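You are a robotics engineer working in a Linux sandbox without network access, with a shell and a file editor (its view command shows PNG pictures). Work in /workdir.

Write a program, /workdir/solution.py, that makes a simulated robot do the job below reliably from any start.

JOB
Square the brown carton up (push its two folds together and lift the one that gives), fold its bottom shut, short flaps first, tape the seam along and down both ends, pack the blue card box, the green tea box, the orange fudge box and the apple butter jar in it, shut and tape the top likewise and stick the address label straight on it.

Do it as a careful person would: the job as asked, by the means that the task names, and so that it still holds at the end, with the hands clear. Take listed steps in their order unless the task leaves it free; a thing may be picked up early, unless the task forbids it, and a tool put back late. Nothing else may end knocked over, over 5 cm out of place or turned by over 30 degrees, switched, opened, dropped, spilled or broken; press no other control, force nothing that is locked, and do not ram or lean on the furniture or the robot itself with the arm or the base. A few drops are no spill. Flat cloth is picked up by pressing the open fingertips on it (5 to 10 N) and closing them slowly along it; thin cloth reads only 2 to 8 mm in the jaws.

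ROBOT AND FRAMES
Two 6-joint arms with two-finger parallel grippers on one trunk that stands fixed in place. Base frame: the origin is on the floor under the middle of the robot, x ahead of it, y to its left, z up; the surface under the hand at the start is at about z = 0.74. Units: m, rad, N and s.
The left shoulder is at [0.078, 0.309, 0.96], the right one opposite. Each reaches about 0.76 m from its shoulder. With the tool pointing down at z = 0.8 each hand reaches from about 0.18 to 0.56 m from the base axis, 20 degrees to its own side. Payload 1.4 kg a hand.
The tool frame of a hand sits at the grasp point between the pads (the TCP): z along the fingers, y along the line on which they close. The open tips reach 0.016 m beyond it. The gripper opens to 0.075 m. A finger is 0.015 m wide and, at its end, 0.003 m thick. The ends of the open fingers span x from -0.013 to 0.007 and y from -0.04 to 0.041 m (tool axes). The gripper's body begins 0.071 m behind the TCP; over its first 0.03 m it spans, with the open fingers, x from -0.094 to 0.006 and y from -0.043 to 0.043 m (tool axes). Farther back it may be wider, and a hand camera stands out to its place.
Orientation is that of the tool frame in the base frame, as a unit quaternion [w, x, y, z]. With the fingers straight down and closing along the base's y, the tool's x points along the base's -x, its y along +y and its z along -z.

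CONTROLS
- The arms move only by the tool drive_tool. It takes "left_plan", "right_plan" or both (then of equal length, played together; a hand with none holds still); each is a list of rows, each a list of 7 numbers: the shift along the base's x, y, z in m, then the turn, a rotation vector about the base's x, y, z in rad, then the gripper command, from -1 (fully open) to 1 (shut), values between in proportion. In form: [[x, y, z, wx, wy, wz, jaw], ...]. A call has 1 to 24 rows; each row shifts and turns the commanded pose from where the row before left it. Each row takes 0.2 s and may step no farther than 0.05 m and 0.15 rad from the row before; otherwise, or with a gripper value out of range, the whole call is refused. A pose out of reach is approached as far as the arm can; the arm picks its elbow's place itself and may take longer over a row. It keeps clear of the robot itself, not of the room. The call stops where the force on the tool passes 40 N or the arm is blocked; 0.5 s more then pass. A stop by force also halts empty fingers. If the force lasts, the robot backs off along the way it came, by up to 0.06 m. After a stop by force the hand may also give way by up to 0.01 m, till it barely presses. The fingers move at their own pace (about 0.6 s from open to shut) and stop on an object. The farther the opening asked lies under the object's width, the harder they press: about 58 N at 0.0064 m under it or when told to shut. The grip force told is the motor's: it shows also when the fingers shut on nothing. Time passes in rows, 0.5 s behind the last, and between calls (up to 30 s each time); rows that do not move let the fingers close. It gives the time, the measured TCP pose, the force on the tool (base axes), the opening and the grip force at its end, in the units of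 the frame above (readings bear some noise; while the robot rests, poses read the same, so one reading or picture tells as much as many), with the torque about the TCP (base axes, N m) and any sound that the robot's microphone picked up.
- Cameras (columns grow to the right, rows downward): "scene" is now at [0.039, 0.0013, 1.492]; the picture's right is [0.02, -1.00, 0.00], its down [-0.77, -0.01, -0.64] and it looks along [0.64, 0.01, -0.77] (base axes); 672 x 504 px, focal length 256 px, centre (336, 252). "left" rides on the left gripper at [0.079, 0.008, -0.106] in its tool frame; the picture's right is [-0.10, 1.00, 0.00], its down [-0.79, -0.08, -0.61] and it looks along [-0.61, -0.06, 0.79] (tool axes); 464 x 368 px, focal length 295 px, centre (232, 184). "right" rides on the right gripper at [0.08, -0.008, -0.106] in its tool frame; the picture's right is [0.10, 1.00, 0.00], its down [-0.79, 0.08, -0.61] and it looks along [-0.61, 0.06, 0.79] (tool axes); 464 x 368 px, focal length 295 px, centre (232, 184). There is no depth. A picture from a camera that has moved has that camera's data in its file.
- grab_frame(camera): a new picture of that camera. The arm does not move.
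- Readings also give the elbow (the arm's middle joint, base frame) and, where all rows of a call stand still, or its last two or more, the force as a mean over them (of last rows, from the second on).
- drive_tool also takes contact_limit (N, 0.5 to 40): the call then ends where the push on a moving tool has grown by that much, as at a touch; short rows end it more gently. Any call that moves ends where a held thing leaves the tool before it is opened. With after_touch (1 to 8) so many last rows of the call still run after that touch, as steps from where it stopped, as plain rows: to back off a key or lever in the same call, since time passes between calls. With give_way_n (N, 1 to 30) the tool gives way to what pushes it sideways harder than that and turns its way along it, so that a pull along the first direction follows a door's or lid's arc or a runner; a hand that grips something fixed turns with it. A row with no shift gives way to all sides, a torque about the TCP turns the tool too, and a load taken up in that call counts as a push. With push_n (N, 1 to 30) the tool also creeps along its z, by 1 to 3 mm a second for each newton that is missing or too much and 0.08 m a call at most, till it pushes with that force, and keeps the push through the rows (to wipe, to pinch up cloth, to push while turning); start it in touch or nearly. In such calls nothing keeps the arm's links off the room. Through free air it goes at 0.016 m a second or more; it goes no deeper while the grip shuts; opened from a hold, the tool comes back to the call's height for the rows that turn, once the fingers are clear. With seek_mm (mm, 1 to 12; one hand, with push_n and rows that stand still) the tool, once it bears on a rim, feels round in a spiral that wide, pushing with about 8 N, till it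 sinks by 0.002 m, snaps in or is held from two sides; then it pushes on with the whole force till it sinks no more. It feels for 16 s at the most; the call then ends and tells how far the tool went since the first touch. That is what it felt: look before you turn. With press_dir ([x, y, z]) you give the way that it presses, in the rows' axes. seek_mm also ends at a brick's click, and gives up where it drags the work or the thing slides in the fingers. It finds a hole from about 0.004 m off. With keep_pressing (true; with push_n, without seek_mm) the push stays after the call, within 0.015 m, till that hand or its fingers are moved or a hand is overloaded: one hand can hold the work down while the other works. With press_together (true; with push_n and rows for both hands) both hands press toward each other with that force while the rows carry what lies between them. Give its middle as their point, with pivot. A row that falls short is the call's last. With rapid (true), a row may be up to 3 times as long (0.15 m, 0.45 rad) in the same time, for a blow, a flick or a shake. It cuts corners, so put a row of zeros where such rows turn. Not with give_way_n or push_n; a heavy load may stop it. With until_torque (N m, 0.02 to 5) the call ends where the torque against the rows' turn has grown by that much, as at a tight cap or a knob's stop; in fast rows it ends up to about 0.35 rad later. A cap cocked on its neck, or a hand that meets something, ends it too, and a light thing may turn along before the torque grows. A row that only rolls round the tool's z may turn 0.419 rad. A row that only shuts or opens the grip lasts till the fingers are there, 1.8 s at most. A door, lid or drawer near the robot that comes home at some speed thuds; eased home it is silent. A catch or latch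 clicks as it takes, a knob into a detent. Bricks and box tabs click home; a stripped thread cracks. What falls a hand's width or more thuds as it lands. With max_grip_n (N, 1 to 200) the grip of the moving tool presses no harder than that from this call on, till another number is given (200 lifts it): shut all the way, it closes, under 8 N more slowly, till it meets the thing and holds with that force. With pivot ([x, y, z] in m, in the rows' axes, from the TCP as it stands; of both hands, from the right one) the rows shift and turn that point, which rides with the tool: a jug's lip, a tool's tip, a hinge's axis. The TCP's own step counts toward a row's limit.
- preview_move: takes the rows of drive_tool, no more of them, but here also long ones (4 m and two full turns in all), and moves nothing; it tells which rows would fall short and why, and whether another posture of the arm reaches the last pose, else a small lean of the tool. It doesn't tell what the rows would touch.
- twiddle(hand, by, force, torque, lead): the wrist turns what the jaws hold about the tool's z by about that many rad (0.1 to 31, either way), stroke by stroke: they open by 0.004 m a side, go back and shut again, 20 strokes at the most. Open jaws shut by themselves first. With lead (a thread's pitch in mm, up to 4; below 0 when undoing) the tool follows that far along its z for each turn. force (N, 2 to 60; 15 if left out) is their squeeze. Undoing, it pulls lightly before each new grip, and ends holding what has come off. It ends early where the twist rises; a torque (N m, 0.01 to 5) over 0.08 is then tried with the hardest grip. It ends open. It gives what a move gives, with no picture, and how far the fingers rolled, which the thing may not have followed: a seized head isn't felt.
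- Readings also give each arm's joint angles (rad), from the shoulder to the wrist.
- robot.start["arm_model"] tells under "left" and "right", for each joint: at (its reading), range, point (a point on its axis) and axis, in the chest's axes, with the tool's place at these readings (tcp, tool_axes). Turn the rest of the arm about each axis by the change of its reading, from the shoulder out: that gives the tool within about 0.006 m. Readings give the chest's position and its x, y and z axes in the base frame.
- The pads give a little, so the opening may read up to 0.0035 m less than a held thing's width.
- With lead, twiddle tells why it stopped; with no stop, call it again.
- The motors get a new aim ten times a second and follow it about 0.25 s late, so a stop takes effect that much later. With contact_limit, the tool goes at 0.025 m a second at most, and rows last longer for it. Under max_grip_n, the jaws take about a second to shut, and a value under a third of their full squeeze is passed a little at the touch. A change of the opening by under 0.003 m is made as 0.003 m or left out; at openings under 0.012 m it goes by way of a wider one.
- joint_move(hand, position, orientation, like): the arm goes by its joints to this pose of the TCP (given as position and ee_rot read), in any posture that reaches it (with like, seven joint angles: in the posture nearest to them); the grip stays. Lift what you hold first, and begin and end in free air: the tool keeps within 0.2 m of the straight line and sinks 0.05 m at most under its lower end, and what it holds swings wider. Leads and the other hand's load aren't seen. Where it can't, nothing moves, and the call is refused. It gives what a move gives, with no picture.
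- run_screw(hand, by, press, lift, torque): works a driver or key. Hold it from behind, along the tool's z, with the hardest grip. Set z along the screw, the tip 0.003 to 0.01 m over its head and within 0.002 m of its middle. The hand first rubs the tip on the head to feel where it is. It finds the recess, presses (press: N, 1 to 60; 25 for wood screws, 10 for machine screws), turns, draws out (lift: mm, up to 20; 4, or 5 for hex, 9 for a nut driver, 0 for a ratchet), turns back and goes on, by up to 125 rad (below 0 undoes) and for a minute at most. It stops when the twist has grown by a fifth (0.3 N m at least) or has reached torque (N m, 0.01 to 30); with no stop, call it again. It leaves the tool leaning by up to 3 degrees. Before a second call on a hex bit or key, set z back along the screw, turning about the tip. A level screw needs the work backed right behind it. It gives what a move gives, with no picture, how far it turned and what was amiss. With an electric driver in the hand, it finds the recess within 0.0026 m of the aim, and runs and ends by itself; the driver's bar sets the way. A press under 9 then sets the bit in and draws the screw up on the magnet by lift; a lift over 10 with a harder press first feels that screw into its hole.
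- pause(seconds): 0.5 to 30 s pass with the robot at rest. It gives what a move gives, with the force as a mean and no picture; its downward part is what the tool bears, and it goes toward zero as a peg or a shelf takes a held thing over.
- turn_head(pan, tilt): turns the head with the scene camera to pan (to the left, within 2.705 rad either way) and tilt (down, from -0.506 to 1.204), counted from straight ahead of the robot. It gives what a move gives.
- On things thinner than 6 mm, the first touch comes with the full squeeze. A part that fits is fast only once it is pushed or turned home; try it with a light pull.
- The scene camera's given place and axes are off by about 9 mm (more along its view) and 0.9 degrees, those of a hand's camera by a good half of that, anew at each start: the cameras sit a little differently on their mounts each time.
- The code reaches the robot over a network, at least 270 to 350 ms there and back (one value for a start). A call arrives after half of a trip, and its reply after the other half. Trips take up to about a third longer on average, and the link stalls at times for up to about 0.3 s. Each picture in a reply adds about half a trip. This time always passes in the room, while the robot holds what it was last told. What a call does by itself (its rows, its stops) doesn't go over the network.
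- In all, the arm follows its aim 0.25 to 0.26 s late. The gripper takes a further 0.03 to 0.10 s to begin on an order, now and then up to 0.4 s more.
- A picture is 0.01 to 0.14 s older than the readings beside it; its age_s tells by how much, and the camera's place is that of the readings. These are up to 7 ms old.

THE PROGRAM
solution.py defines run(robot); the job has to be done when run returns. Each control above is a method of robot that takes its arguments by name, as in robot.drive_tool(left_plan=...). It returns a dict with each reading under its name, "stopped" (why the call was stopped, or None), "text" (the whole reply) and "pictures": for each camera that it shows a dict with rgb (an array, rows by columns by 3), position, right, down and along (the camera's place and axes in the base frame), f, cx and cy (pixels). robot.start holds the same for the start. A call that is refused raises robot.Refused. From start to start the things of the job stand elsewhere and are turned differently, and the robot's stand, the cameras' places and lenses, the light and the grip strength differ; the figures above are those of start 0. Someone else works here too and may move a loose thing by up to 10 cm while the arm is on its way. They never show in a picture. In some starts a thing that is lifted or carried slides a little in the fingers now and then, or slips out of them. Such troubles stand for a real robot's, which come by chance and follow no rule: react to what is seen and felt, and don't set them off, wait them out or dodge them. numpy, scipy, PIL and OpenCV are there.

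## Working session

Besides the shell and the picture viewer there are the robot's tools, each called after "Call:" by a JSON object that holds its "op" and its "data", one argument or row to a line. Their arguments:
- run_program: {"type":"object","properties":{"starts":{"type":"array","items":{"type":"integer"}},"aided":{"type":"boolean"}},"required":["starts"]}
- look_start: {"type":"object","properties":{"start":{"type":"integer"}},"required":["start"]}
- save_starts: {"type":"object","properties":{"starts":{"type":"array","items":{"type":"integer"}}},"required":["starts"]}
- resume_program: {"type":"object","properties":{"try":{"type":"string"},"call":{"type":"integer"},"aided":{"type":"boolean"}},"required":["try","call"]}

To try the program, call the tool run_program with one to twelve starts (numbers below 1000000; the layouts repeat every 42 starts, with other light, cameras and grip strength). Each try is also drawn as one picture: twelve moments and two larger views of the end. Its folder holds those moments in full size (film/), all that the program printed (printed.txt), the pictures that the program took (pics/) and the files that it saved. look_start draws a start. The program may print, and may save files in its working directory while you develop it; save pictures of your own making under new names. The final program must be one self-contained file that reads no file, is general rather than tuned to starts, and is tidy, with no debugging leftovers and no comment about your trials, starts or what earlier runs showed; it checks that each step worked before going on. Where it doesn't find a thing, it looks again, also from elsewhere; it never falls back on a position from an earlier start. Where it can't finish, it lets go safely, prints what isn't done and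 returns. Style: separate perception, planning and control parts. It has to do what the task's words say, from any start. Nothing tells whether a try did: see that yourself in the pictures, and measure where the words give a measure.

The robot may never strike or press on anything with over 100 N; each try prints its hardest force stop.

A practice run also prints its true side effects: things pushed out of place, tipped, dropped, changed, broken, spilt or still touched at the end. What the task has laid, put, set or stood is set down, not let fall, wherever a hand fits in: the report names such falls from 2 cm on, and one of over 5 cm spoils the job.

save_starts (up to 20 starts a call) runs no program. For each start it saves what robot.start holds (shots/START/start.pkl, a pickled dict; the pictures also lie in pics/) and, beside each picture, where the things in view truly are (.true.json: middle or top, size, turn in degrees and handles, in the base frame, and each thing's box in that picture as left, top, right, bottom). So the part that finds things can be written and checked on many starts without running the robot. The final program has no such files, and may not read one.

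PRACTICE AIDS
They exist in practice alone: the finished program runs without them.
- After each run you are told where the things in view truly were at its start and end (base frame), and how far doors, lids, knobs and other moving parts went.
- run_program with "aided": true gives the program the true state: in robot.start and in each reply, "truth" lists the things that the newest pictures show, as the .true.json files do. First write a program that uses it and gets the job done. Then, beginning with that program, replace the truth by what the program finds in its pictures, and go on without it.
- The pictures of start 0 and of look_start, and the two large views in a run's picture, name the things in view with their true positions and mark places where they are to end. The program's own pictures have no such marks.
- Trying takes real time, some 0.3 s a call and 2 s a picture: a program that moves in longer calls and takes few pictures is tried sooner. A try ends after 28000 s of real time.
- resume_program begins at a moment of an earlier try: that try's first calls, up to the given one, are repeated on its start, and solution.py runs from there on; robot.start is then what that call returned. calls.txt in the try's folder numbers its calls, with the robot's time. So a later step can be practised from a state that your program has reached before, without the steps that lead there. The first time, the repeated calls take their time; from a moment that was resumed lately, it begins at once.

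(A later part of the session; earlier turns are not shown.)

```bash
cd /workdir; grep -n "def box_pose" -A22 lib.py; grep -n "def flat_pose" -A8 lib.py; python - <<'E'
import pickle
L=pickle.load(open('runs/053_start19/log.pkl','rb'))
print(len(L), L[-1].keys())
for t in L[-1]['truth']: print({k:v for k,v in t.items() if k not in('box','handles','moves','shut_open')})
E
tail -30 runs/053_start19/printed.txt | cut -c1-250
```

```text
184:def box_pose(b,pic=True):
185-    if pic: b.pic('scene')
186-    A=[];B=[]
187-    for t in b.r['truth']:
188-        k=t['name'][12:]
189-        if t['name'].startswith('brown carton') and k in MODEL: A.append(MODEL[k]); B.append(t['pivot'] if 'flap' in k else t['centre'])
190-    A=np.array(A);B=np.array(B); R=Rot.align_vectors(B-B.mean(0),A-A.mean(0))[0].as_matrix(); c=B.mean(0)-R@A.mean(0)
191-    fl=' '.join(sorted('%s=%d'%(''.join(w[0] for w in t['name'].split()[2:]),t['now']) for t in b.r['truth'] if abs(t.get('now',0))>=2 and 'back wall' not in t['name']))
192-    print('   BOX',np.round(c*1000).astype(int),'top',np.round(R[:,0],2),'left',np.round(R[:,1],2),len(A),fl)
193-    return c,R
194-def flat_pose(b):
195-    b.pic('scene'); T_={t['name'][13:]:t for t in b.r['truth']}
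196-    for k,sx,sy in(('front bottom flap',.051,0),('back bottom flap',.051,.16),('left bottom flap',.047,-.03),('back top flap',-.051,.16),('left top flap',-.047,-.03)):
197-        if k in T_:
198-            t=T_[k]; ax=np.array(t['axis']); ax[2]=0; ax*=np.sign(ax[1])/np.linalg.norm(ax); W=np.c_[np.cross(ax,[0,0,1]),ax,[0,0,1]]
199-            o=np.array(t['pivot'])+W@V(sx,sy,0); o[2]=.74; print('   FLAT',o,np.round(np.degrees(np.arctan2(-ax[0],ax[1])))); return o,W
200-LO=V(-2.583,-1.536,.035,-1.536,.035,-2.059); HI=V(3.019,2.059,3.054,1.536,3.107,2.059)
201-def aik(h,p,R):
202-    """closed form IK, batched: p(...,3), R(...,3,3) -> q(...,6), margin(...)"""
203-    sg=1 if h==L else -1
204-    w=p-R@V(.0439,0,.1663)-V(.06,.3*sg,.96); az=np.arctan2(w[...,1],w[...,0]); c,s=np.cos(az),np.sin(az)
205-    er=np.stack([c,s,0*c],-1); et=np.stack([-s,c,0*c],-1); z=R[...,2]
206-    yaw=np.arcsin(np.clip((z*et).sum(-1),-1,1)); pit=np.arctan2(-z[...,2],(z*er).sum(-1))
194:def flat_pose(b):
195-    b.pic('scene'); T_={t['name'][13:]:t for t in b.r['truth']}
196-    for k,sx,sy in(('front bottom flap',.051,0),('back bottom flap',.051,.16),('left bottom flap',.047,-.03),('back top flap',-.051,.16),('left top flap',-.047,-.03)):
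197-        if k in T_:
198-            t=T_[k]; ax=np.array(t['axis']); ax[2]=0; ax*=np.sign(ax[1])/np.linalg.norm(ax); W=np.c_[np.cross(ax,[0,0,1]),ax,[0,0,1]]
199-            o=np.array(t['pivot'])+W@V(sx,sy,0); o[2]=.74; print('   FLAT',o,np.round(np.degrees(np.arctan2(-ax[0],ax[1])))); return o,W
200-LO=V(-2.583,-1.536,.035,-1.536,.035,-2.059); HI=V(3.019,2.059,3.054,1.536,3.107,2.059)
201-def aik(h,p,R):
202-    """closed form IK, batched: p(...,3), R(...,3,3) -> q(...,6), margin(...)"""
10 dict_keys(['stopped', 'text', 'time', 'left_position', 'left_ee_rot', 'left_force', 'left_wrist_torque', 'left_finger_gap', 'left_finger_force', 'left_joint angles', 'left_elbow', 'right_position', 'right_ee_rot', 'right_force', 'right_wrist_torque', 'right_finger_gap', 'right_finger_force', 'right_joint angles', 'right_elbow', 'chest position', 'chest axes', 'head pan, tilt', 'taken', 'truth', 'pictures', 'arm_model', "left joints allow a turn about the tool's z of", 'left_mean force', 'right_mean force'])
{'name': 'brown carton', 'centre': [0.493, -0.098, 0.905], 'size': [0.22, 0.101, 0.004], 'yaw': -73.0, 'tilt': 180, 'foot_top_z': [0.904, 0.907]}
{'name': 'blue card box', 'centre': [0.434, 0.144, 0.75], 'size': [0.09, 0.058, 0.02], 'yaw': -100.0, 'tilt': 0, 'foot_top_z': [0.74, 0.76]}
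{'name': 'brown carton inside', 'top': [0.536, -0.085, 0.824], 'size': [0.208, 0.148], 'yaw': -73.0}
{'name': 'green tea box', 'centre': [0.302, 0.18, 0.759], 'size': [0.1, 0.052, 0.038], 'yaw': 10.0, 'tilt': 0, 'foot_top_z': [0.74, 0.778]}
{'name': 'orange fudge box', 'centre': [0.436, 0.259, 0.755], 'size': [0.075, 0.048, 0.03], 'yaw': 123.0, 'tilt': 0, 'foot_top_z': [0.74, 0.77]}
{'name': 'apple butter jar', 'centre': [0.621, 0.023, 0.764], 'size': [0.048, 0.048, 0.048], 'yaw': 136.0, 'tilt': 0, 'foot_top_z': [0.74, 0.788]}
{'name': 'address label', 'centre': [0.481, -0.062, 0.907], 'size': [0.076, 0.114, 0.0], 'yaw': -164.0, 'tilt': 0, 'foot_top_z': [0.907, 0.908]}
{'name': 'brown carton left wall', 'centre': [0.461, 0.01, 0.824], 'axis': [0.96, 0.29, 0.0], 'pivot': [0.462, 0.008, 0.743], 'now': 90.1}
{'name': 'brown carton left bottom flap', 'centre': [0.514, -0.017, 0.823], 'axis': [0.0, 0.0, -1.0], 'pivot': [0.506, 0.023, 0.824], 'now': 95.2}
{'name': 'brown carton front bottom flap', 'centre': [0.541, -0.083, 0.865], 'axis': [-0.29, 0.96, 0.0], 'pivot': [0.542, -0.083, 0.905], 'now': 90.5}
{'name': 'brown carton left top flap', 'centre': [0.378, -0.016, 0.823], 'axis': [0.0, 0.0, 1.0], 'pivot': [0.416, -0.003, 0.824], 'now': 1.2}
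{'name': 'brown carton front top flap', 'centre': [0.406, -0.124, 0.904], 'axis': [0.29, -0.96, 0.0], 'pivot': [0.445, -0.112, 0.905], 'now': 1.3}
{'name': 'brown carton back bottom flap', 'centre': [0.541, -0.083, 0.782], 'axis': [0.29, -0.96, 0.0], 'pivot': [0.541, -0.083, 0.742], 'now': 90.6}
{'name': 'brown carton right top flap', 'centre': [0.441, -0.229, 0.824], 'axis': [0.0, 0.0, -1.0], 'pivot': [0.48, -0.218, 0.824], 'now': 0.0}
{'name': 'brown carton back wall', 'centre': [0.493, -0.097, 0.742], 'axis': [0.96, 0.29, 0.0], 'pivot': [0.524, -0.203, 0.744], 'now': 89.9}
{'name': 'label feeder', 'centre': [0.591, 0.14, 0.777], 'size': [0.12, 0.118, 0.075], 'yaw': -90.0, 'tilt': 0, 'foot_top_z': [0.74, 0.815]}
465s l tip [479 -56 968] err [1 1 1] 0.8deg push [ 5.3 -7.8 -1. ] g0.4
   {'centre': [0.485, -0.083, 0.941], 'size': [0.076, 0.114, 0.0], 'yaw': -166.0, 'tilt': 27}
470s l tip [477 -56 951] err [-1  1 -1] 0.9deg push [ 5.  -7.5 -0.8] g0.4
   {'centre': [0.484, -0.084, 0.928], 'size': [0.076, 0.114, 0.0], 'yaw': -166.0, 'tilt': 24}
475s l tip [477 -53 938] err [0 1 1] 0.7deg push [ 4.7 -6.8 -0.9] g0.4
   {'centre': [0.485, -0.083, 0.921], 'size': [0.076, 0.114, 0.0], 'yaw': -166.0, 'tilt': 16}
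479s l tip [476 -50 925] err [-1  1  0] 0.7deg push [ 5.  -7.3 -1.1] g0.4
   {'centre': [0.484, -0.081, 0.915], 'size': [0.076, 0.114, 0.0], 'yaw': -166.0, 'tilt': 8}
484s l tip [477 -50 920] err [0 0 6] 1.6deg push [ 4.3 -6.  -1.3] g0.4
   {'centre': [0.485, -0.081, 0.912], 'size': [0.076, 0.114, 0.0], 'yaw': -166.0, 'tilt': 1}
486s l tip [478 -50 925] err [ 1  3 16] 2.6deg push [ 3.7 -5.4 -1.9] g8.8
487s l tip [478 -50 925] err [ 1  3 16] 2.6deg push [ 3.7 -5.4 -1.9] g8.8
   {'centre': [0.485, -0.081, 0.912], 'size': [0.076, 0.114, 0.0], 'yaw': -166.0, 'tilt': 5}
490s l tip [475 -37 924] err [ 2  1 15] 2.7deg push [ 1.7 -3.1 -1.2] g8.8
   {'centre': [0.483, -0.069, 0.914], 'size': [0.076, 0.114, 0.0], 'yaw': -165.0, 'tilt': 2}
492s l tip [470 -23 922] err [ 1  1 13] 2.6deg push [ 2.3 -3.2 -1.2] g8.8
   {'centre': [0.482, -0.064, 0.911], 'size': [0.076, 0.114, 0.0], 'yaw': -164.0, 'tilt': 1}
494s l tip [463  -1 950] err [-1  4  2] 0.7deg push [ 2.9 -4.4 -0.4] g9.0
   {'centre': [0.481, -0.062, 0.907], 'size': [0.076, 0.114, 0.0], 'yaw': -164.0, 'tilt': 0}
   BOX [493 -97 824] top [-0.96 -0.29  0.  ] left [-0.29  0.96  0.  ] 9 bbf=90 fbf=90 lbf=95 lw=90
   {'centre': [0.481, -0.062, 0.907], 'size': [0.076, 0.114, 0.0], 'yaw': -164.0, 'tilt': 0}
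```

```bash
cd /workdir; python - <<'E'
import re
s=open('src/40_perception.py').read()
old=s[s.index('def find_by_colour'):s.index('def find_fingertip')]
new='''def likeness(view, thing):
    """How much each pixel looks like a good, the feeder or the gun."""
    if isinstance(thing, Good):
        return filled(view.tinted(thing.tint, *thing.tolerance))
    return view.dark() if isinstance(thing, Feeder) else filled(view.red())


def guesses_at(thing, place):
    """Ways in which a thing can lie so that a patch of its colour is at the place."""
    if isinstance(thing, Good):
        yaws, offsets = [0] if thing.round else range(0, 180, 15), [NIL]
    elif isinstance(thing, Feeder):
        yaws, offsets = range(-75, 76, 15), [V(x, y, 0) for x in (-0.015, 0, 0.015) for y in (-0.015, 0, 0.015)]
    else:
        yaws, offsets = range(-90, 91, 15), [Gun.ROLL, Gun(0, 0, 0).handle().origin * (1, 1, 0)]
    return [replace(thing, x=x, y=y, yaw=yaw) for yaw in yaws for offset in offsets
            for x, y, _ in [place - Rz(yaw) @ offset]]


def find_thing(view, thing, allowed):
    """The best fit of a good, the feeder or the gun at the patches that have its colour."""
    alike = likeness(view, thing)
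    height = 0.8 * thing.points()[:, 2].max() + 0.2 * TABLE_Z
    found = []
    for place in [p for p in view.blobs(alike, height, 4e-4) if allowed(p)][:4]:
        guesses = guesses_at(thing, place)
        fit = Fit(view, 2 * alike - 1, guesses)
        best = fit.refine(guesses, PLACE)
        inside, around = fit.quality(best)
        found.append((inside - 2 * around, best))
    quality, best = max(found, key=lambda pair: pair[0], default=(0, None))
    return best if quality > 0.2 else None


def carton_evidence(view, scene):
    """Brown speaks for the carton only in front of what is pale, since floors and goods can be brown too."""
    evidence = 2 * view.brown() - 1
    others = [box.corners() for thing in scene.things(scene.leaflet, scene.carton) for box in thing.boxes()]
    sure = view.mask(scene.table.hulls() + scene.leaflet.hulls(), -1) & ~view.mask(others, 1)
    return np.where(sure, evidence, np.minimum(evidence, 0))


def find_carton(view, scene, shapes, free=None):
    """The best fit of the carton in any of the given shapes, first near their places, then anywhere."""
    evidence = carton_evidence(view, scene)
    anywhere = [replace(shape, x=x, y=y, yaw=yaw) for shape in shapes for x in np.arange(0.25, 0.62, 0.04)
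                for y in np.arange(-0.4, 0.12, 0.04) for yaw in range(-40, 61, 20)]
    for guesses in (shapes, anywhere):
        carton = Fit(view, evidence, guesses, 0.12).refine(guesses, dict(x=0.02, y=0.02, yaw=10), rounds=3)
        fit = Fit(view, evidence, [carton])
        carton = fit.refine([carton], {**PLACE, **(free or {})})
        inside, around = fit.quality(carton)
        if inside > 0.3 and around < 0.08:
            return carton
    return None


'''
s=s.replace(old,new)
s=s.replace('''        return cv2.dilate(canvas, np.ones((2 * grow + 1,) * 2)) > 0
''','''        return (cv2.dilate if grow >= 0 else cv2.erode)(canvas, np.ones((2 * abs(grow) + 1,) * 2)) > 0
''')
open('src/40_perception.py','w').write(s)
E
cat > src/75_eye.py <<'E'
class Eye:
    """Takes the pictures and keeps the scene up to date."""

    HEAD = ((0, 1.05), (-0.4, 0.95), (0.4, 0.95))

    def __init__(self, driver):
        self.driver = driver
        self.calibration = Calibration()
        self.scene = self.head = None

    def picture(self, camera):
        return self.driver.call('grab_frame', camera=camera)['pictures'][camera]

    def view(self, head=HEAD[0]):
        """A new view by the scene camera, in which the robot and what it holds count as not seen."""
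        if head != self.head:
            self.driver.call('turn_head', pan=head[0], tilt=head[1])
            self.head = head
        picture = self.picture('scene')
        self.mount = Camera.of(picture)
        view = View(self.calibration.camera(self.mount), picture['rgb'])
        view.hidden |= view.mask([PLATFORM.corners()], 2)
        for arm in ARMS:
            view.hide(*arm.balls(self.driver.joints(arm), self.driver.gap(arm), self.driver.key[arm].held))
        return view

    def hand_view(self, arm):
        picture = self.picture(arm.name)
        camera, read, true = Camera.of(picture), self.driver.read_pose(arm), self.driver.pose(arm)
        view = View(replace(camera, origin=true.place(read.local(camera.origin)),
                            axes=true.axes @ read.axes.T @ camera.axes), picture['rgb'])
        centres, radii = arm.balls(self.driver.joints(arm), self.driver.gap(arm))
        view.hide(centres[:len(HAND) - 5], radii[:len(HAND) - 5] - 0.004)
        return view

    def find(self, name, finder, view):
        """What the finder finds in the given view or, failing that, in new ones."""
        for head in (None, *self.HEAD):
            if thing := finder(self.view(head) if head else view):
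                return thing
        raise Setback(f'the {name} is not to be seen')

    def calibrate(self):
        """Show each fingertip to the scene camera in the postures that tell most."""
        driver, calibration, empty = self.driver, self.calibration, self.view()
        table = self.find('table', find_table, empty)
        leaflet = self.find('leaflet', lambda view: find_leaflet(view, table), empty)
        room = Room([table.frame.box((0, -0.7, 0), (0.7, 0.7, 0.075)), *leaflet.boxes()], [])
        empty.hidden |= ~empty.mask(table.hulls())
        for arm in ARMS:
            postures, seen = showing_postures(arm, empty, room.beside(driver.here(other(arm)))), 0
            while seen < 8 and len(postures):
                joints = postures[np.linalg.det(calibration.doubt(self.mount, arm, postures)).argmax()]
                postures = postures[length(postures - joints) > 0.4]
                driver.travel(posture(arm, joints), room)
                view, sighting = self.view(), (self.mount, arm, driver.joints(arm))
                reach = int(3.5 * np.sqrt(calibration.doubt(*sighting).diagonal().max())) + 2
                if (pixel := find_fingertip(view, empty, driver.pose(arm), reach)) is not None:
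                    calibration.add(pixel, *sighting)
                    seen += 1
            driver.travel(posture(arm, Arm.PARKED), room)

    def survey(self):
        view = self.view()
        table = self.find('table', find_table, view)
        leaflet = self.find('leaflet', lambda view: find_leaflet(view, table), view)
        scene = self.scene = Scene(table, leaflet, None, None, None, {})
        scene.feeder = self.thing(Feeder(0, 0, 0), view)
        scene.gun = self.thing(Gun(0, 0, 0), view)
        scene.goods = {good.name: self.thing(good, view) for good in GOODS}
        self.carton([Carton(0.45, -0.15, 0)], view=view)
        return scene

    def thing(self, thing, view=None):
        """Where a good, the feeder or the gun is now."""
        def finder(view):
            covered = view.mask(self.scene.leaflet.hulls())
            return find_thing(view, thing, lambda place: self.scene.table.inset(place) > 0
                              and not view.read(covered, place))
        return self.find(thing.name, finder, view or self.view())

    def carton(self, shapes, view=None, **free):
        self.scene.carton = self.find('carton', lambda view: find_carton(view, self.scene, shapes, free),
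                                      view or self.view())
        return self.scene.carton

    def confirm(self, thing, arm=None):
        """Make sure, with the hands at it, that a thing has not been moved."""
        self.view()
        if arm:
            self.hand_view(arm)


E
cat > src/80_job.py <<'E'
# ======================================================================================
# The job
# ======================================================================================

class Job:
    """The steps of the job. Each looks, acts and checks, and can be begun again after a setback."""

    TRIES = 3
    GOODS_GRIP, LABEL_GRIP = 12, 20

    def __init__(self, robot):
        self.driver = Driver(robot)
        self.eye = Eye(self.driver)
        self.scene = self.places = self.gun_home = None
        self.way_back = {}                      # for each hand, the path on which to put down what it holds

    def steps(self):
        return {'find the things': self.survey,
                'make room': self.make_room,
                'bring the carton within reach': self.drag,
                'square the carton': self.square,
                'stand it bottom up': lambda: self.stand(self.places.upturned),
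                'fold the bottom shut': self.fold,
                'tape the bottom': self.tape,
                'lay it on its side': self.tumble,
                'stand it upright': lambda: self.stand(self.places.upright),
                **{f'pack the {name}': lambda name=name: self.pack(name) for name in STOWAGE},
                'fold the top shut': self.fold,
                'tape the top': self.tape,
                'stick the label on': self.label,
                'put the tape gun back': lambda: self.slide_gun(self.gun_home)}

    def run(self):
        names = list(self.steps())
        for name, step in self.steps().items():
            if not self.attempt(name, step):
                print('Not done: ' + '; '.join(names[names.index(name):]) + '.')
                return
        self.park()
        print('The carton is packed, taped and labelled.')

    def attempt(self, name, step):
        for _ in range(self.TRIES):
            try:
                step()
                return True
            except Setback as setback:
                print(f'Trying to {name}: {setback}.')
                self.recover()
        return False

    def recover(self):
        """Put down what the hands hold, let go and get clear."""
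        driver = self.driver
        for arm in (RIGHT, LEFT):
            for action in (lambda: driver.relax(arm), lambda: self.put_down(arm), lambda: driver.back_off(arm),
                           lambda: self.park(arm)):
                try:
                    action()
                except Setback as setback:
                    print(f'Getting the {arm.name} hand clear: {setback}.')

    def room(self, *without):
        return self.scene.room(*without) if self.scene else UNKNOWN_ROOM

    def park(self, *arms):
        for arm in arms or (RIGHT, LEFT):
            if np.abs(self.driver.joints(arm) - Arm.PARKED).max() > 0.15:
                self.driver.travel(posture(arm, Arm.PARKED), self.room())

    def go(self, *paths):
        for path in paths:
            self.driver.travel(path, self.room())

    def look(self, *shapes, **free):
        """Find the carton with the arms out of the way."""
        self.park()
        return self.eye.carton(shapes or [self.scene.carton], **free)

    def survey(self):
        self.park()
        self.eye.calibrate()
        self.scene = self.eye.survey()
        self.places = choose_places(self.scene)

    # ---- Carrying ----

    def pick_up(self, thing, take, lift, width, force):
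        """Take a thing that reads so wide in the jaws and lift it."""
        driver, arm = self.driver, take.arm
        self.go(take)
        self.eye.confirm(thing, arm)
        driver.follow(take, step=0.012, every=4, steer=[arm], guard=0.02)
        driver.settle(arm)
        self.way_back[arm] = lift[:1] + replace(take[-1:], gaps=0, held=lift.held), take[::-1]
        if abs(driver.grip(arm, 0, force) - width) > 0.008:
            raise Setback(f'the {thing.name} is not in the jaws')
        driver.relax(arm)
        if isinstance(thing, Gun):
            driver.load[arm] = Gun.WEIGHT, driver.pose(arm).local(thing.frame.place(Gun.CENTRE))
        driver.follow(lift)
        if abs(driver.gap(arm) - width) > 0.008:
            raise Setback(f'the {thing.name} has slipped')

    def put_down(self, arm, *paths, without=()):
        """Set down what a hand holds, at the end of the given way or else where it was taken."""
        driver = self.driver
        if arm not in self.way_back:
            return
        lower, leave = paths or self.way_back[arm]
        if driver.gap(arm) > 0.01:
            if length(driver.where(arm, NIL) - lower.tcp()[-1]) > 0.03:
                driver.travel(lower, self.room(*without))
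            driver.follow(lower.shifted(0.004 * UP), step=0.012, every=4, steer=[arm])
            driver.follow(replace(lower[-1:], pushes=downward(4)), step=0.004)
            driver.load[arm] = None
            driver.relax(arm)
        driver.load[arm] = None
        del self.way_back[arm]
        driver.grip(arm, leave.gaps[0])
        driver.follow(leave[1:].shifted(NIL, held=None), step=0.015)

    def move(self, good, target, plan):
        take, lift, lower, leave = plan
        self.pick_up(good, take, lift, good.size[1], self.GOODS_GRIP)
        self.put_down(take.arm, lower, leave, without=[good])
        self.scene.goods[good.name] = target
        self.park()
        self.scene.goods[good.name] = self.eye.thing(target)

    def slide_gun(self, target):
        driver, scene = self.driver, self.scene
        self.park()
        gun = scene.gun = self.eye.thing(scene.gun)
        if gun.apart(target) < 0.02 and abs(gun.yaw - target.yaw) < 6:
            return
        take, slide, leave = plan_gun_slide(gun, target, self.room(gun))
        self.go(take)
        self.eye.confirm(gun, RIGHT)
        driver.follow(take, step=0.012, every=4, steer=[RIGHT], guard=0.02)
        driver.settle(RIGHT)
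        if abs(driver.grip(RIGHT, 0) - Gun.HANDLE) > 0.008:
            driver.grip(RIGHT, GUN_GAP)
            raise Setback('the tape gun is not in the jaws')
        driver.follow(slide, step=0.012, every=6, steer=[RIGHT])
        driver.relax(RIGHT)
        driver.grip(RIGHT, GUN_GAP)
        driver.follow(leave[1:])
        scene.gun = target
        self.park()
        gun = scene.gun = self.eye.thing(target)
        if gun.apart(target) > 0.03 or abs(gun.yaw - target.yaw) > 12:
            raise Setback('the tape gun is not at its place')

    def make_room(self):
        scene = self.scene
        self.park()
        for name in sorted(scene.goods, key=lambda name: -scene.goods[name].y):
            if self.places.in_the_way(scene.goods[name]):
                good = scene.goods[name] = self.eye.thing(scene.goods[name])
                self.move(good, *plan_clearing(good, scene, self.places))
        self.gun_home = self.gun_home or scene.gun
        target = plan_gun_parking(scene, self.places)[0]
        if target is not scene.gun:
            self.slide_gun(target)

    # ---- Erecting ----

    def drag(self):
        driver, target = self.driver, self.places.flat
        for _ in range(4):
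            flat = self.look()
            if flat.apart(target) < 0.012 and abs(flat.yaw - target.yaw) < 4:
                return
            path, = plan_drag(flat, target, self.room(flat))
            self.go(path)
            self.eye.confirm(flat)
            driver.follow(path[:3], step=0.01)
            driver.follow(path[3:-2], step=0.01, every=5, press=[RIGHT])
            driver.relax(RIGHT)
            driver.follow(path[-2:])
            self.scene.carton = target
        raise Setback('the carton does not slide to its place')

    def square(self):
        driver = self.driver
        flat = self.look(shear=4) if self.scene.carton.shear > 5 else self.look()
        land, nudge, pin, leave, meet, arc, back = plan_squaring(flat, self.room(flat))
        self.go(land, meet)
        self.eye.confirm(flat)
        driver.follow(land[:2], step=0.01, every=3, steer=[LEFT])
        driver.follow(land[2:], step=0.003)
        table = (driver.where(LEFT)[2] - TABLE_Z + 0.001) * UP
        driver.follow(nudge[:1].shifted(table))
        driver.settle(LEFT, within=0.001)
        driver.follow(nudge[1:].shifted(table), step=0.004, every=1, steer=[LEFT])
        driver.follow(pin.shifted(table - driver.error(LEFT) * (1, 1, 0)), step=0.004)
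        print('table %.1f ledge %.1f' % (table[2] * 1000, (driver.where(LEFT)[2] - TABLE_Z - table[2]) * 1000))
        ahead = flat.frame.along(0.008, 0, 0)
        driver.follow(meet[:3].shifted(ahead), step=0.01, every=3, steer=[RIGHT])
        driver.follow(meet[3:].shifted(ahead), step=0.003)
        across = flat.frame.along(0, 1, 0)
        felt = ahead - across * (driver.error(RIGHT) @ across - 0.002)
        print('felt', flat.frame.axes.T @ felt * 1000, 'z', driver.where(RIGHT)[2])
        driver.follow(arc[:6].shifted(felt), step=0.008)
        print('22deg err', driver.error(RIGHT) * 1000)
        self.eye.confirm(flat)
        driver.follow(arc[6:].shifted(felt), step=0.012)
        driver.pause(6)
        driver.follow(back.shifted(felt))
        driver.relax(LEFT)
        driver.follow(leave.shifted(table), step=0.01)
        self.scene.carton = replace(flat, shear=90)
        tube = self.look(*[replace(flat, shear=shear) for shear in (2, 45, 90)], shear=4)
        if not 83 < tube.shear < 98:
            raise Setback('the carton is not square')

    def stand(self, target):
        driver, tube = self.driver, self.look()
        enter, hook, pinch, carry, unpinch, settle, leave = by_either_hand(
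            lambda arm: plan_raising(arm, tube, target, self.room(tube)))
        arm = enter.arm
        self.go(enter)
        self.eye.confirm(tube)
        driver.follow(enter, step=0.012, every=3, steer=[arm], guard=0.015)
        driver.follow(hook, step=0.015)
        driver.follow(pinch)
        print('pinch', driver.grip(arm, 0))
        driver.follow(carry, step=0.015, every=6, steer=[arm])
        driver.follow(unpinch)
        driver.follow(settle, step=0.008)
        driver.follow(leave, step=0.015)
        self.scene.carton = replace(target, shear=tube.shear)
        if not self.look(self.scene.carton, tube).standing:
            raise Setback('the carton does not stand')

    def clamp(self, plan):
        """Take the carton by its ends through a plan's moves."""
        driver = self.driver
        clamps, moves, releases = (plan.paths[i::3] for i in range(3))
        self.go(*clamps)
        self.eye.confirm(self.scene.carton)
        driver.follow(*[path[:2] for path in clamps], step=0.015)
        driver.settle(*ARMS)
        driver.follow(*[path[2:] for path in clamps], step=0.006)
        driver.follow(*moves, step=0.008)
        driver.follow(*releases, step=0.01)

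    def tumble(self):
        carton, target = self.look(), self.places.lying
        self.clamp(plan_tumble(carton, target, self.room(carton)))
        self.scene.carton = target
        if self.look(target, carton).standing:
            raise Setback('the carton has not gone over')

    # ---- Sealing ----

    def fold(self):
        """Fold the short flaps, then the long ones; the left hand is left holding them down."""
        driver, scene, carton = self.driver, self.scene, self.look()
        room = self.room(carton)
        left_in, left_fold, left_hold, left_out, right_in, right_fold, bend, right_out = plan_short_flaps(carton, room)
        near_in, near_fold, near_hold, near_out, far_in, far_fold, hold = plan_long_flaps(carton, room, left_hold)
        self.go(left_in, right_in)
        self.eye.confirm(carton)
        driver.follow(left_in, right_in, step=0.015)
        driver.settle(*ARMS, within=0.002)
        driver.follow(left_fold, right_fold, step=0.012, every=3, steer=ARMS)
        driver.follow(left_hold, step=0.004)
        print('shorts', driver.error(LEFT) * 1000, driver.error(RIGHT) * 1000)
        driver.follow(bend, step=0.012, every=2, steer=[RIGHT])
        driver.pause(5)
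        driver.follow(right_out)
        scene.carton = replace(carton, left=90, right=90)
        self.go(near_in)
        self.eye.confirm(carton)
        driver.follow(near_in, step=0.015)
        driver.follow(near_fold, step=0.012, every=3, steer=[RIGHT])
        driver.follow(near_hold, step=0.004)
        print('near', driver.error(RIGHT) * 1000)
        scene.carton = replace(scene.carton, near=90)
        driver.relax(LEFT)
        driver.follow(left_out, step=0.015)
        self.go(far_in)
        self.eye.confirm(carton)
        driver.follow(far_in, step=0.015)
        driver.follow(far_fold, step=0.012, every=3, steer=[LEFT])
        driver.follow(hold, step=0.004)
        print('far', driver.error(LEFT) * 1000)
        scene.carton = replace(scene.carton, far=90)
        driver.relax(RIGHT)
        driver.follow(near_out)

    def tape(self):
        driver, scene = self.driver, self.scene
        self.park(RIGHT)
        view = self.eye.view()
        carton, gun = self.eye.carton([scene.carton], view), self.eye.thing(scene.gun, view)
        scene.gun = gun
        take, lift = plan_gun_lift(gun, self.room(gun))
        approach, wall, corner, first, second, over, down, leave, press = plan_taping(carton, GUN_GRASP, self.room(gun, carton))
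        self.pick_up(gun, take, lift, Gun.HANDLE, 200)
        driver.travel(approach, self.room(gun))
        driver.follow(approach, step=0.012, every=3, steer=[RIGHT])
        self.eye.confirm(carton)
        for path, pressing in ((wall, True), (corner, False), (first, True)):
            driver.follow(path, step=0.007, every=2, **{'press' if pressing else 'steer': [RIGHT]})
            print('tape', driver.error(RIGHT) * 1000)
            self.eye.confirm(carton)
        driver.relax(LEFT)
        driver.back_off(LEFT)
        driver.travel(press, self.room(gun))
        driver.follow(press, step=0.008)
        driver.heard.clear()
        for path, pressing in ((second, True), (over, False), (down, True)):
            driver.follow(path, step=0.007, every=2, **{'press' if pressing else 'steer': [RIGHT]})
            print('tape', driver.error(RIGHT) * 1000, driver.heard[-1:])
            self.eye.confirm(carton)
        driver.relax(RIGHT)
        driver.follow(leave, step=0.015)
        driver.relax(LEFT)
        driver.follow(press[:1].shifted(NIL))
        self.put_down(RIGHT, without=[gun])
        self.look()

    # ---- Packing and labelling ----

    def pack(self, name):
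        driver, scene = self.driver, self.scene
        carton = self.look()
        good = scene.goods[name] = self.eye.thing(scene.goods[name])
        try:
            plan = plan_packing(good, carton, self.room(good, carton))
        except Setback:
            self.move(good, *plan_passing(good, scene))
            good = scene.goods[name]
            plan = plan_packing(good, carton, self.room(good, carton))
        take, lift, way_in, way_out = plan
        self.pick_up(good, take, lift, good.size[1], self.GOODS_GRIP)
        self.put_down(RIGHT, way_in, way_out, without=[good])
        del scene.goods[name]
        self.eye.confirm(carton, RIGHT)

    def label(self):
        driver, scene = self.driver, self.scene
        carton = self.look()
        feeder = scene.feeder = self.eye.thing(scene.feeder)
        take, draw, lay, leave, hold, rub, off = plan_labelling(feeder, carton, self.room(feeder, carton))
        self.go(take)
        self.eye.confirm(feeder, LEFT)
        driver.follow(take[:2])
        driver.settle(LEFT)
        driver.follow(take[2:], step=0.008, every=2, steer=[LEFT])
        driver.grip(LEFT, 0, self.LABEL_GRIP)
        driver.follow(draw, step=0.01)
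        self.go(lay)
        self.eye.confirm(carton, LEFT)
        driver.follow(lay, step=0.008, every=2, steer=[LEFT])
        self.go(hold)
        driver.follow(hold, step=0.008)
        driver.grip(LEFT, leave.gaps[0])
        driver.follow(leave, step=0.01)
        driver.follow(rub, step=0.012, every=4, press=[RIGHT])
        driver.relax(RIGHT)
        driver.follow(off)
        self.look()


def run(robot):
    Job(robot).run()
E
python - <<'E'
s=open('/workdir/src/30_things.py').read()
s=s.replace("""    HEIGHT, LABEL_AT = 0.075, -0.026
""","""    name = 'label feeder'
    HEIGHT, LABEL_AT = 0.075, -0.026
""").replace("""    ROLL = V(-0.117, 0.056, 0)
""","""    name = 'tape gun'
    ROLL = V(-0.117, 0.056, 0)
    HANDLE = 0.022                      # its width in the jaws
""").replace("""    LONG, WIDE, WALL, FLAP, CARD =""","""    name = 'carton'
    LONG, WIDE, WALL, FLAP, CARD =""")
open('/workdir/src/30_things.py','w').write(s)
s=open('/workdir/src/60_scripts.py').read()
s=s.replace("""def showing_postures(""","""UNKNOWN_ROOM = Room([BASE.box((0.1, -1, 0), (1.2, 1, 0.83)), BASE.box((0.56, -0.6, 0), (1.2, 0.1, 1.02))], [])


def posture(arm, joints):
    return Path(arm, *arm.chain(joints)[:2], spot=NIL)


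def showing_postures(""").replace("> 0.04)]\n\n\n\n","> 0.04)]\n\n\n")
open('/workdir/src/60_scripts.py','w').write(s)
s=open('/workdir/src/70_control.py').read()
s=s.replace('''    def travel(self''','''    def back_off(self, arm, distance=0.05):
        """Draw the hand back and up, or as much of that as it can reach."""
        here = replace(self.here(arm), held=None)
        back = -here.turns[0][:, 2]
        ways = [here.shifted(distance * way / length(way)) for way in (back + UP, UP, back + 0.3 * UP, back)]
        self.follow(max(ways, key=lambda way: min(way.joints()[1][0], 0.1)), step=0.015)

    def travel(self''')
open('/workdir/src/70_control.py','w').write(s)
E
cat > src/hook.py <<'E'
import pickle,base64,zlib,time,io,traceback
np.set_printoptions(precision=1,suppress=True,linewidth=200)
CHECK=None; STOP=None; ORACLE=True; TRIES=1
class Dev:
    def __init__(s,robot):
        s.robot=robot; s.start=robot.start; s.Refused=robot.Refused; s.n=CHECK[1] if CHECK else 0; s.log=[]; s.calls=[]; s.last=dict(robot.start); s.truth={}; s.note=''; s.checks={}; s.job=None
    def __getattr__(s,name):
        def f(**k):
            r=getattr(s.robot,name)(**k); s.n+=1; s.last.update(r)
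            if r.get('truth'): s.truth={t['name']:t for t in r['truth']}
            s.calls.append((s.n,name,{a:b for a,b in r.items() if a not in('pictures','truth','text')},s.note))
            if name=='grab_frame':
                d={a:b for a,b in s.last.items() if a not in('pictures','arm_model','text')}; p=dict(r['pictures'][k['camera']])
                p['rgb']=cv2.imencode('.png',p['rgb'])[1]; d.update(pic=p,camera=k['camera'],n=s.n,note=s.note)
                if s.job: d['state']=dumps(dict(scene=s.job.eye.scene,unknowns=s.job.eye.calibration.unknowns,errors=[a.errors for a in ARMS],key=s.job.driver.key))
                s.log.append(d)
            return r
        return f
    def save(s):
        pickle.dump(s.log,open('log.pkl','wb')); pickle.dump(s.calls,open('calls.pkl','wb')); pickle.dump(s.checks,open('checks.pkl','wb'))
def dumps(obj):
    class P(pickle.Pickler):
        def persistent_id(s,o):
            if isinstance(o,Arm): return o.name.upper()
            if isinstance(o,Dev): return 'ROBOT'
            if isinstance(o,type) and globals().get(o.__name__) is o and o.__module__==Arm.__module__: return o.__name__
    f=io.BytesIO(); P(f).dump(obj); return zlib.compress(f.getvalue())
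def loads(blob):
    class U(pickle.Unpickler):
        def persistent_load(s,k): return globals()[k]
    return U(io.BytesIO(zlib.decompress(blob))).load()
def true_carton(T,like):
    sides=['back','right','front','left'] if like.tail_shut else ['front','right','back','left']; lead,tail=('top','bottom') if like.tail_shut else ('bottom','top')
    now=lambda k:T.get('brown carton '+k,{}).get('now'); ch={}
    if now('left wall') is not None: sh=now('left wall')
    elif now('back wall') is not None: sh=180-now('back wall')
    elif now('right wall') is not None: sh=now('right wall')
    else: sh=like.shear if not like.tail_shut else 90
    ch['shear']=180-sh if like.tail_shut else sh
    for k,s in zip(('near','right','far','left'),sides):
        if now(f'{s} {lead} flap') is not None: ch[k]=now(f'{s} {lead} flap')
    best=None
    for standing in(False,True):
        c=replace(like,standing=standing,**ch); o=replace(c,x=0,y=0,yaw=0); P=o.panels(); A=[];B=[]
        for i,s in enumerate(sides):
            hinge=P[4+i,:2].mean(0); wall=P[i]; ax=wall[3]-wall[0]; ax=ax/length(ax); top=wall[2:].mean(0)
            for k,p in((f'{s} {lead} flap',hinge),(f'{s} {tail} flap',top-ax*(.101-.004*(i%2))),(f'{s} wall',top-ax*.0505)):
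                t=T.get('brown carton '+k)
                if t: A.append(p); B.append(t['pivot'] if 'flap' in k else t['centre'])
        if len(A)<2: return None,9
        A,B=np.array(A),np.array(B); r=least_squares(lambda q:(Frame.level(*q,0).place(A)-B).ravel(),[like.x,like.y,like.yaw],x_scale=[1,1,300]); e=np.abs(r.fun).max()
        if best is None or e<best[1]: best=replace(c,x=r.x[0],y=r.x[1],yaw=r.x[2]),e
    return best
def true_thing(T,like):
    if isinstance(like,Good) and like.name in T: t=T[like.name]; return replace(like,x=t['centre'][0],y=t['centre'][1],yaw=0 if like.round else t['yaw'])
    if isinstance(like,Gun) and 'red tape gun' in T: t=T['red tape gun']; c=V(*t['centre'])+Rz(t['yaw'])@V(.1405,-.0495,0); return Gun(c[0],c[1],t['yaw'])
    if isinstance(like,Feeder) and 'address label' in T: t=T['address label']; c=V(*t['centre'])+Rz(t['yaw']+90)@V(.026,0,0); return Feeder(c[0],c[1],t['yaw']+90)
def brief(c): return '%.0f %.0f %.0f'%(c.x*1000,c.y*1000,c.yaw)+(' %s s%.0f [%.0f %.0f %.0f %.0f]'%('up' if c.standing else 'ly',c.shear,c.near,c.right,c.far,c.left) if isinstance(c,Carton) else '')
def diff(a,b): return 'none' if a is None else '%.0f,%.0f,%.0f'%((a.x-b.x)*1000,(a.y-b.y)*1000,wrapped(a.yaw-b.yaw,180))
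E
cat > e_job.py <<'E'
class DevEye(Eye):
    def thing(s,thing,view=None):
        try: seen=Eye.thing(s,thing,view)
        except Setback: seen=None
        t=true_thing(ROBOT.truth,thing)
        if t and (seen is None or seen.apart(t)>.006 or abs(wrapped(seen.yaw-t.yaw,180))>4 and not getattr(t,'round',0)): print(' ~',thing.name[:5],diff(seen,t))
        if seen is None and not(ORACLE and t): raise Setback('not seen')
        return t if ORACLE and t else seen
    def carton(s,shapes,view=None,**free):
        try: seen=Eye.carton(s,shapes,view,**free)
        except Setback: seen=None
        t,e=true_carton(ROBOT.truth,shapes[0])
        if t: print(' C',brief(t),'res%.0f'%(e*1000) if e>.004 else '','~',diff(seen,t),'s%.0f'%seen.shear if seen and free else '')
        if seen is None and not(ORACLE and t): raise Setback('not seen')
        if ORACLE and t:
            like=seen if seen and seen.standing==t.standing else shapes[0]
            s.scene.carton=replace(like,x=t.x,y=t.y,yaw=t.yaw,standing=t.standing,shear=t.shear if free else like.shear)
        return s.scene.carton
    def confirm(s,thing,arm=None):
        Eye.confirm(s,thing,arm)
        if isinstance(thing,Carton):
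            t,e=true_carton(ROBOT.truth,thing)
            if t: print(' c',brief(t),'res%.0f'%(e*1000) if e>.004 else '')
class DevJob(Job):
    def attempt(s,name,step):
        if s.skip and name!=s.skip: return True
        s.skip=None; ROBOT.note=name; s.driver.reading.pop('pictures',0); s.driver.reading.pop('truth',0); s.driver.reading.pop('arm_model',0)
        ROBOT.checks[name]=(ROBOT.n,dumps((s,[a.errors for a in ARMS])))
        if name==STOP: raise KeyboardInterrupt
        print('#',name,ROBOT.n,'%.0fs'%ROBOT.last['time']); s.TRIES=TRIES
        return Job.attempt(s,name,step)
    def recover(s):
        if TRIES>1: Job.recover(s)
def run(robot):
    global ROBOT
    ROBOT=Dev(robot)
    if CHECK:
        job,errors=loads(base64.b64decode(CHECK[2])); job.skip=CHECK[0]
        for a,e in zip(ARMS,errors): a.errors=e
    else:
        job=DevJob(ROBOT); job.skip=None; job.eye=DevEye(job.driver)
    ROBOT.job=job
    try: job.run()
    except KeyboardInterrupt: pass
    except Exception: print(traceback.format_exc()[-900:])
    ROBOT.save()
E
cat > build.py <<'E'
"""build.py [dev_file [RUN STEP] [NAME=value ..]] : solution.py = src parts (+ dev hook, + checkpoint of an earlier run)"""
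import sys,glob,base64,pickle
code=''.join(open(f).read() for f in sorted(glob.glob('/workdir/src/[0-9]*.py')))
open('/workdir/core.py','w').write(code+'\n\n'+open('/workdir/src/hook.py').read())
sets=[a for a in sys.argv[1:] if '=' in a]; args=[a for a in sys.argv[1:] if '=' not in a]
if args:
    code+='\n\n'+open('/workdir/src/hook.py').read()+open(args[0]).read()+'\n'+'\n'.join(sets)+'\n'
    if len(args)>1:
        d=sorted(glob.glob('/workdir/runs/%s*'%args[1]))[-1]; C=pickle.load(open(d+'/checks.pkl','rb'))
        name,=[k for k in C if k.startswith(args[2])]
        n,blob=C[name]; code+='\nCHECK=(%r,%d,%r)\n'%(name,n,base64.b64encode(blob).decode()); print('resume',d.split('/')[-1],'call',n,len(blob))
open('/workdir/solution.py','w').write(code); compile(code,'s','exec')
E
python build.py e_job.py
```

```text
(no output)
```

Call:
{"op": "run_program", "data": {
  "starts": [19],
  "aided": true
}}

```text
start 19: the program ran to its end; ended at 337 s after 129 calls; force stops 0; side effects: none; picture: runs/058_start19/film.png
truly, at the start (base frame, m): blue card box middle [0.434, 0.144, 0.75], turned -100.0 degrees; brown carton inside top [0.404, -0.172, 0.823], turned -87.0 degrees; green tea box middle [0.302, 0.18, 0.759], turned 10.0 degrees; orange fudge box middle [0.436, 0.259, 0.755], turned 123.0 degrees; apple butter jar middle [0.615, 0.021, 0.764], turned 136.0 degrees; address label middle [0.565, 0.14, 0.815], turned -90.0 degrees; brown carton left bottom flap middle [0.36, -0.144, 0.748], turned to 0.0 degrees (shut 90.0, open 0.0); brown carton front bottom flap middle [0.358, -0.174, 0.742], turned to 0.0 degrees (shut 90.0, open 0.0); brown carton left wall middle [0.447, -0.14, 0.748], turned to 2.0 degrees (shut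 90.0, open 0.0); brown carton back bottom flap middle [0.364, -0.334, 0.751], turned to 0.0 degrees (shut 90.0, open 0.0); brown carton back wall middle [0.456, -0.33, 0.751], turned to 178.0 degrees (shut 90.0, open 0.0); brown carton left top flap middle [0.535, -0.136, 0.748], turned to 0.0 degrees (shut 90.0, open 0.0); brown carton front top flap middle [0.54, -0.166, 0.742], turned to 0.0 degrees (shut 90.0, open 0.0); brown carton back top flap middle [0.547, -0.326, 0.751], turned to 0.0 degrees (shut 90.0, open 0.0); red tape gun middle [0.434, -0.536, 0.769], turned 10.0 degrees; leaflet middle [0.759, -0.22, 0.873], turned -90.0 degrees
truly, at the end (base frame, m): brown carton middle [0.363, -0.161, 0.871], turned -50.0 degrees; blue card box middle [0.434, 0.144, 0.75], turned -100.0 degrees; brown carton inside top [0.426, -0.108, 0.916], turned -50.0 degrees; green tea box middle [0.302, 0.18, 0.759], turned 10.0 degrees; orange fudge box middle [0.436, 0.259, 0.755], turned 123.0 degrees; apple butter jar middle [0.615, 0.021, 0.764], turned 136.0 degrees; address label middle [0.565, 0.14, 0.815], turned -90.0 degrees
truly, parts that move: brown carton left bottom flap turns from 90 (shut) to 0 (open) degrees: 0 at the start, 0 to 1.4 on the way, 1.2 at the end; brown carton front bottom flap turns from 90 (shut) to 0 (open) degrees: 0 at the start, 0 to 0 on the way, -0 at the end; brown carton left wall turns from 90 (shut) to 0 (open) degrees: 2 at the start, 2 to 135 on the way, 84.7 at the end; brown carton back bottom flap turns from 90 (shut) to 0 (open) degrees: 0 at the start, -1.3 to 1.7 on the way, 1.5 at the end; brown carton back wall turns from 90 (shut) to 0 (open) degrees: 178 at the start, 45 to 178 on the way, 95.3 at the end;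 brown carton left top flap turns from 90 (shut) to 0 (open) degrees: 0 at the start, 0 to 0 on the way, -0 at the end; brown carton front top flap turns from 90 (shut) to 0 (open) degrees: 0 at the start, 0 to 0 on the way, 0 at the end; brown carton back top flap turns from 90 (shut) to 0 (open) degrees: 0 at the start, 0 to 0 on the way, 0 at the end
# find the things 0 0s
 ~ label -6,-2,0
 ~ apple -9,-1,-11
# make room 49 153s
# bring the carton within reach 66 193s
# square the carton 67 193s
 c 449 -168 2 ly s2 [0 -0 0 0] 
table 1.6 ledge 1.2
felt [8.  1.7 0. ] z 0.7390346653356455
22deg err [-1.5  1.5  5.6]
 c 459 -166 1 ly s18 [0 2 -0 0] 
# stand it bottom up 105 282s
 c 460 -168 2 ly s91 [-0 2 -1 1] 
pinch 0.0025
Trying to stand it bottom up: not seen.
Not done: stand it bottom up; fold the bottom shut; tape the bottom; lay it on its side; stand it upright; pack the blue card box; pack the green tea box; pack the apple butter jar; pack the orange fudge box; fold the top shut; tape the top; stick the label on; put the tape gun back.
```

```bash
cd /workdir; python - <<'E'
from dv import *
for n,L in logs('058'):
    for i,e in enumerate(L):
        if i in(0,1,2) or i>16: print(i,e['n'],e['note'][:12],e['camera'],[k.replace('brown carton','bc') for k in e['T']].__len__(),[k[13:] for k in e['T'] if 'carton' in k][:3])
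    mont([L[i]['pic']['rgb'][60:400,130:600] for i in(-7,-6,-5,-4)],2)
E
```

```text
0 4 find the thi scene 6 ['inside']
1 7 find the thi scene 15 ['inside', 'back bottom flap', 'front bottom flap']
2 9 find the thi scene 7 ['inside']
17 49 find the thi scene 6 ['inside']
18 50 make room scene 6 ['inside']
19 52 make room scene 13 ['inside', 'back bottom flap', 'back wall']
20 53 make room right 15 ['inside', 'right bottom flap', 'back bottom flap']
21 66 make room scene 6 ['inside']
22 67 bring the ca scene 6 ['inside']
23 68 square the c scene 6 ['inside']
24 72 square the c scene 16 ['inside', 'left bottom flap', 'right bottom flap']
25 95 square the c scene 16 ['inside', 'left bottom flap', 'right bottom flap']
26 105 square the c scene 6 ['']
27 106 stand it bot scene 6 ['']
28 109 stand it bot scene 14 ['back bottom flap', 'back wall', 'left bottom flap']
29 124 stand it bot scene 7 ['', 'inside']
30 125 stand it bot scene 7 ['', 'inside']
31 127 stand it bot scene 7 ['', 'inside']
32 129 stand it bot scene 7 ['', 'inside']
```

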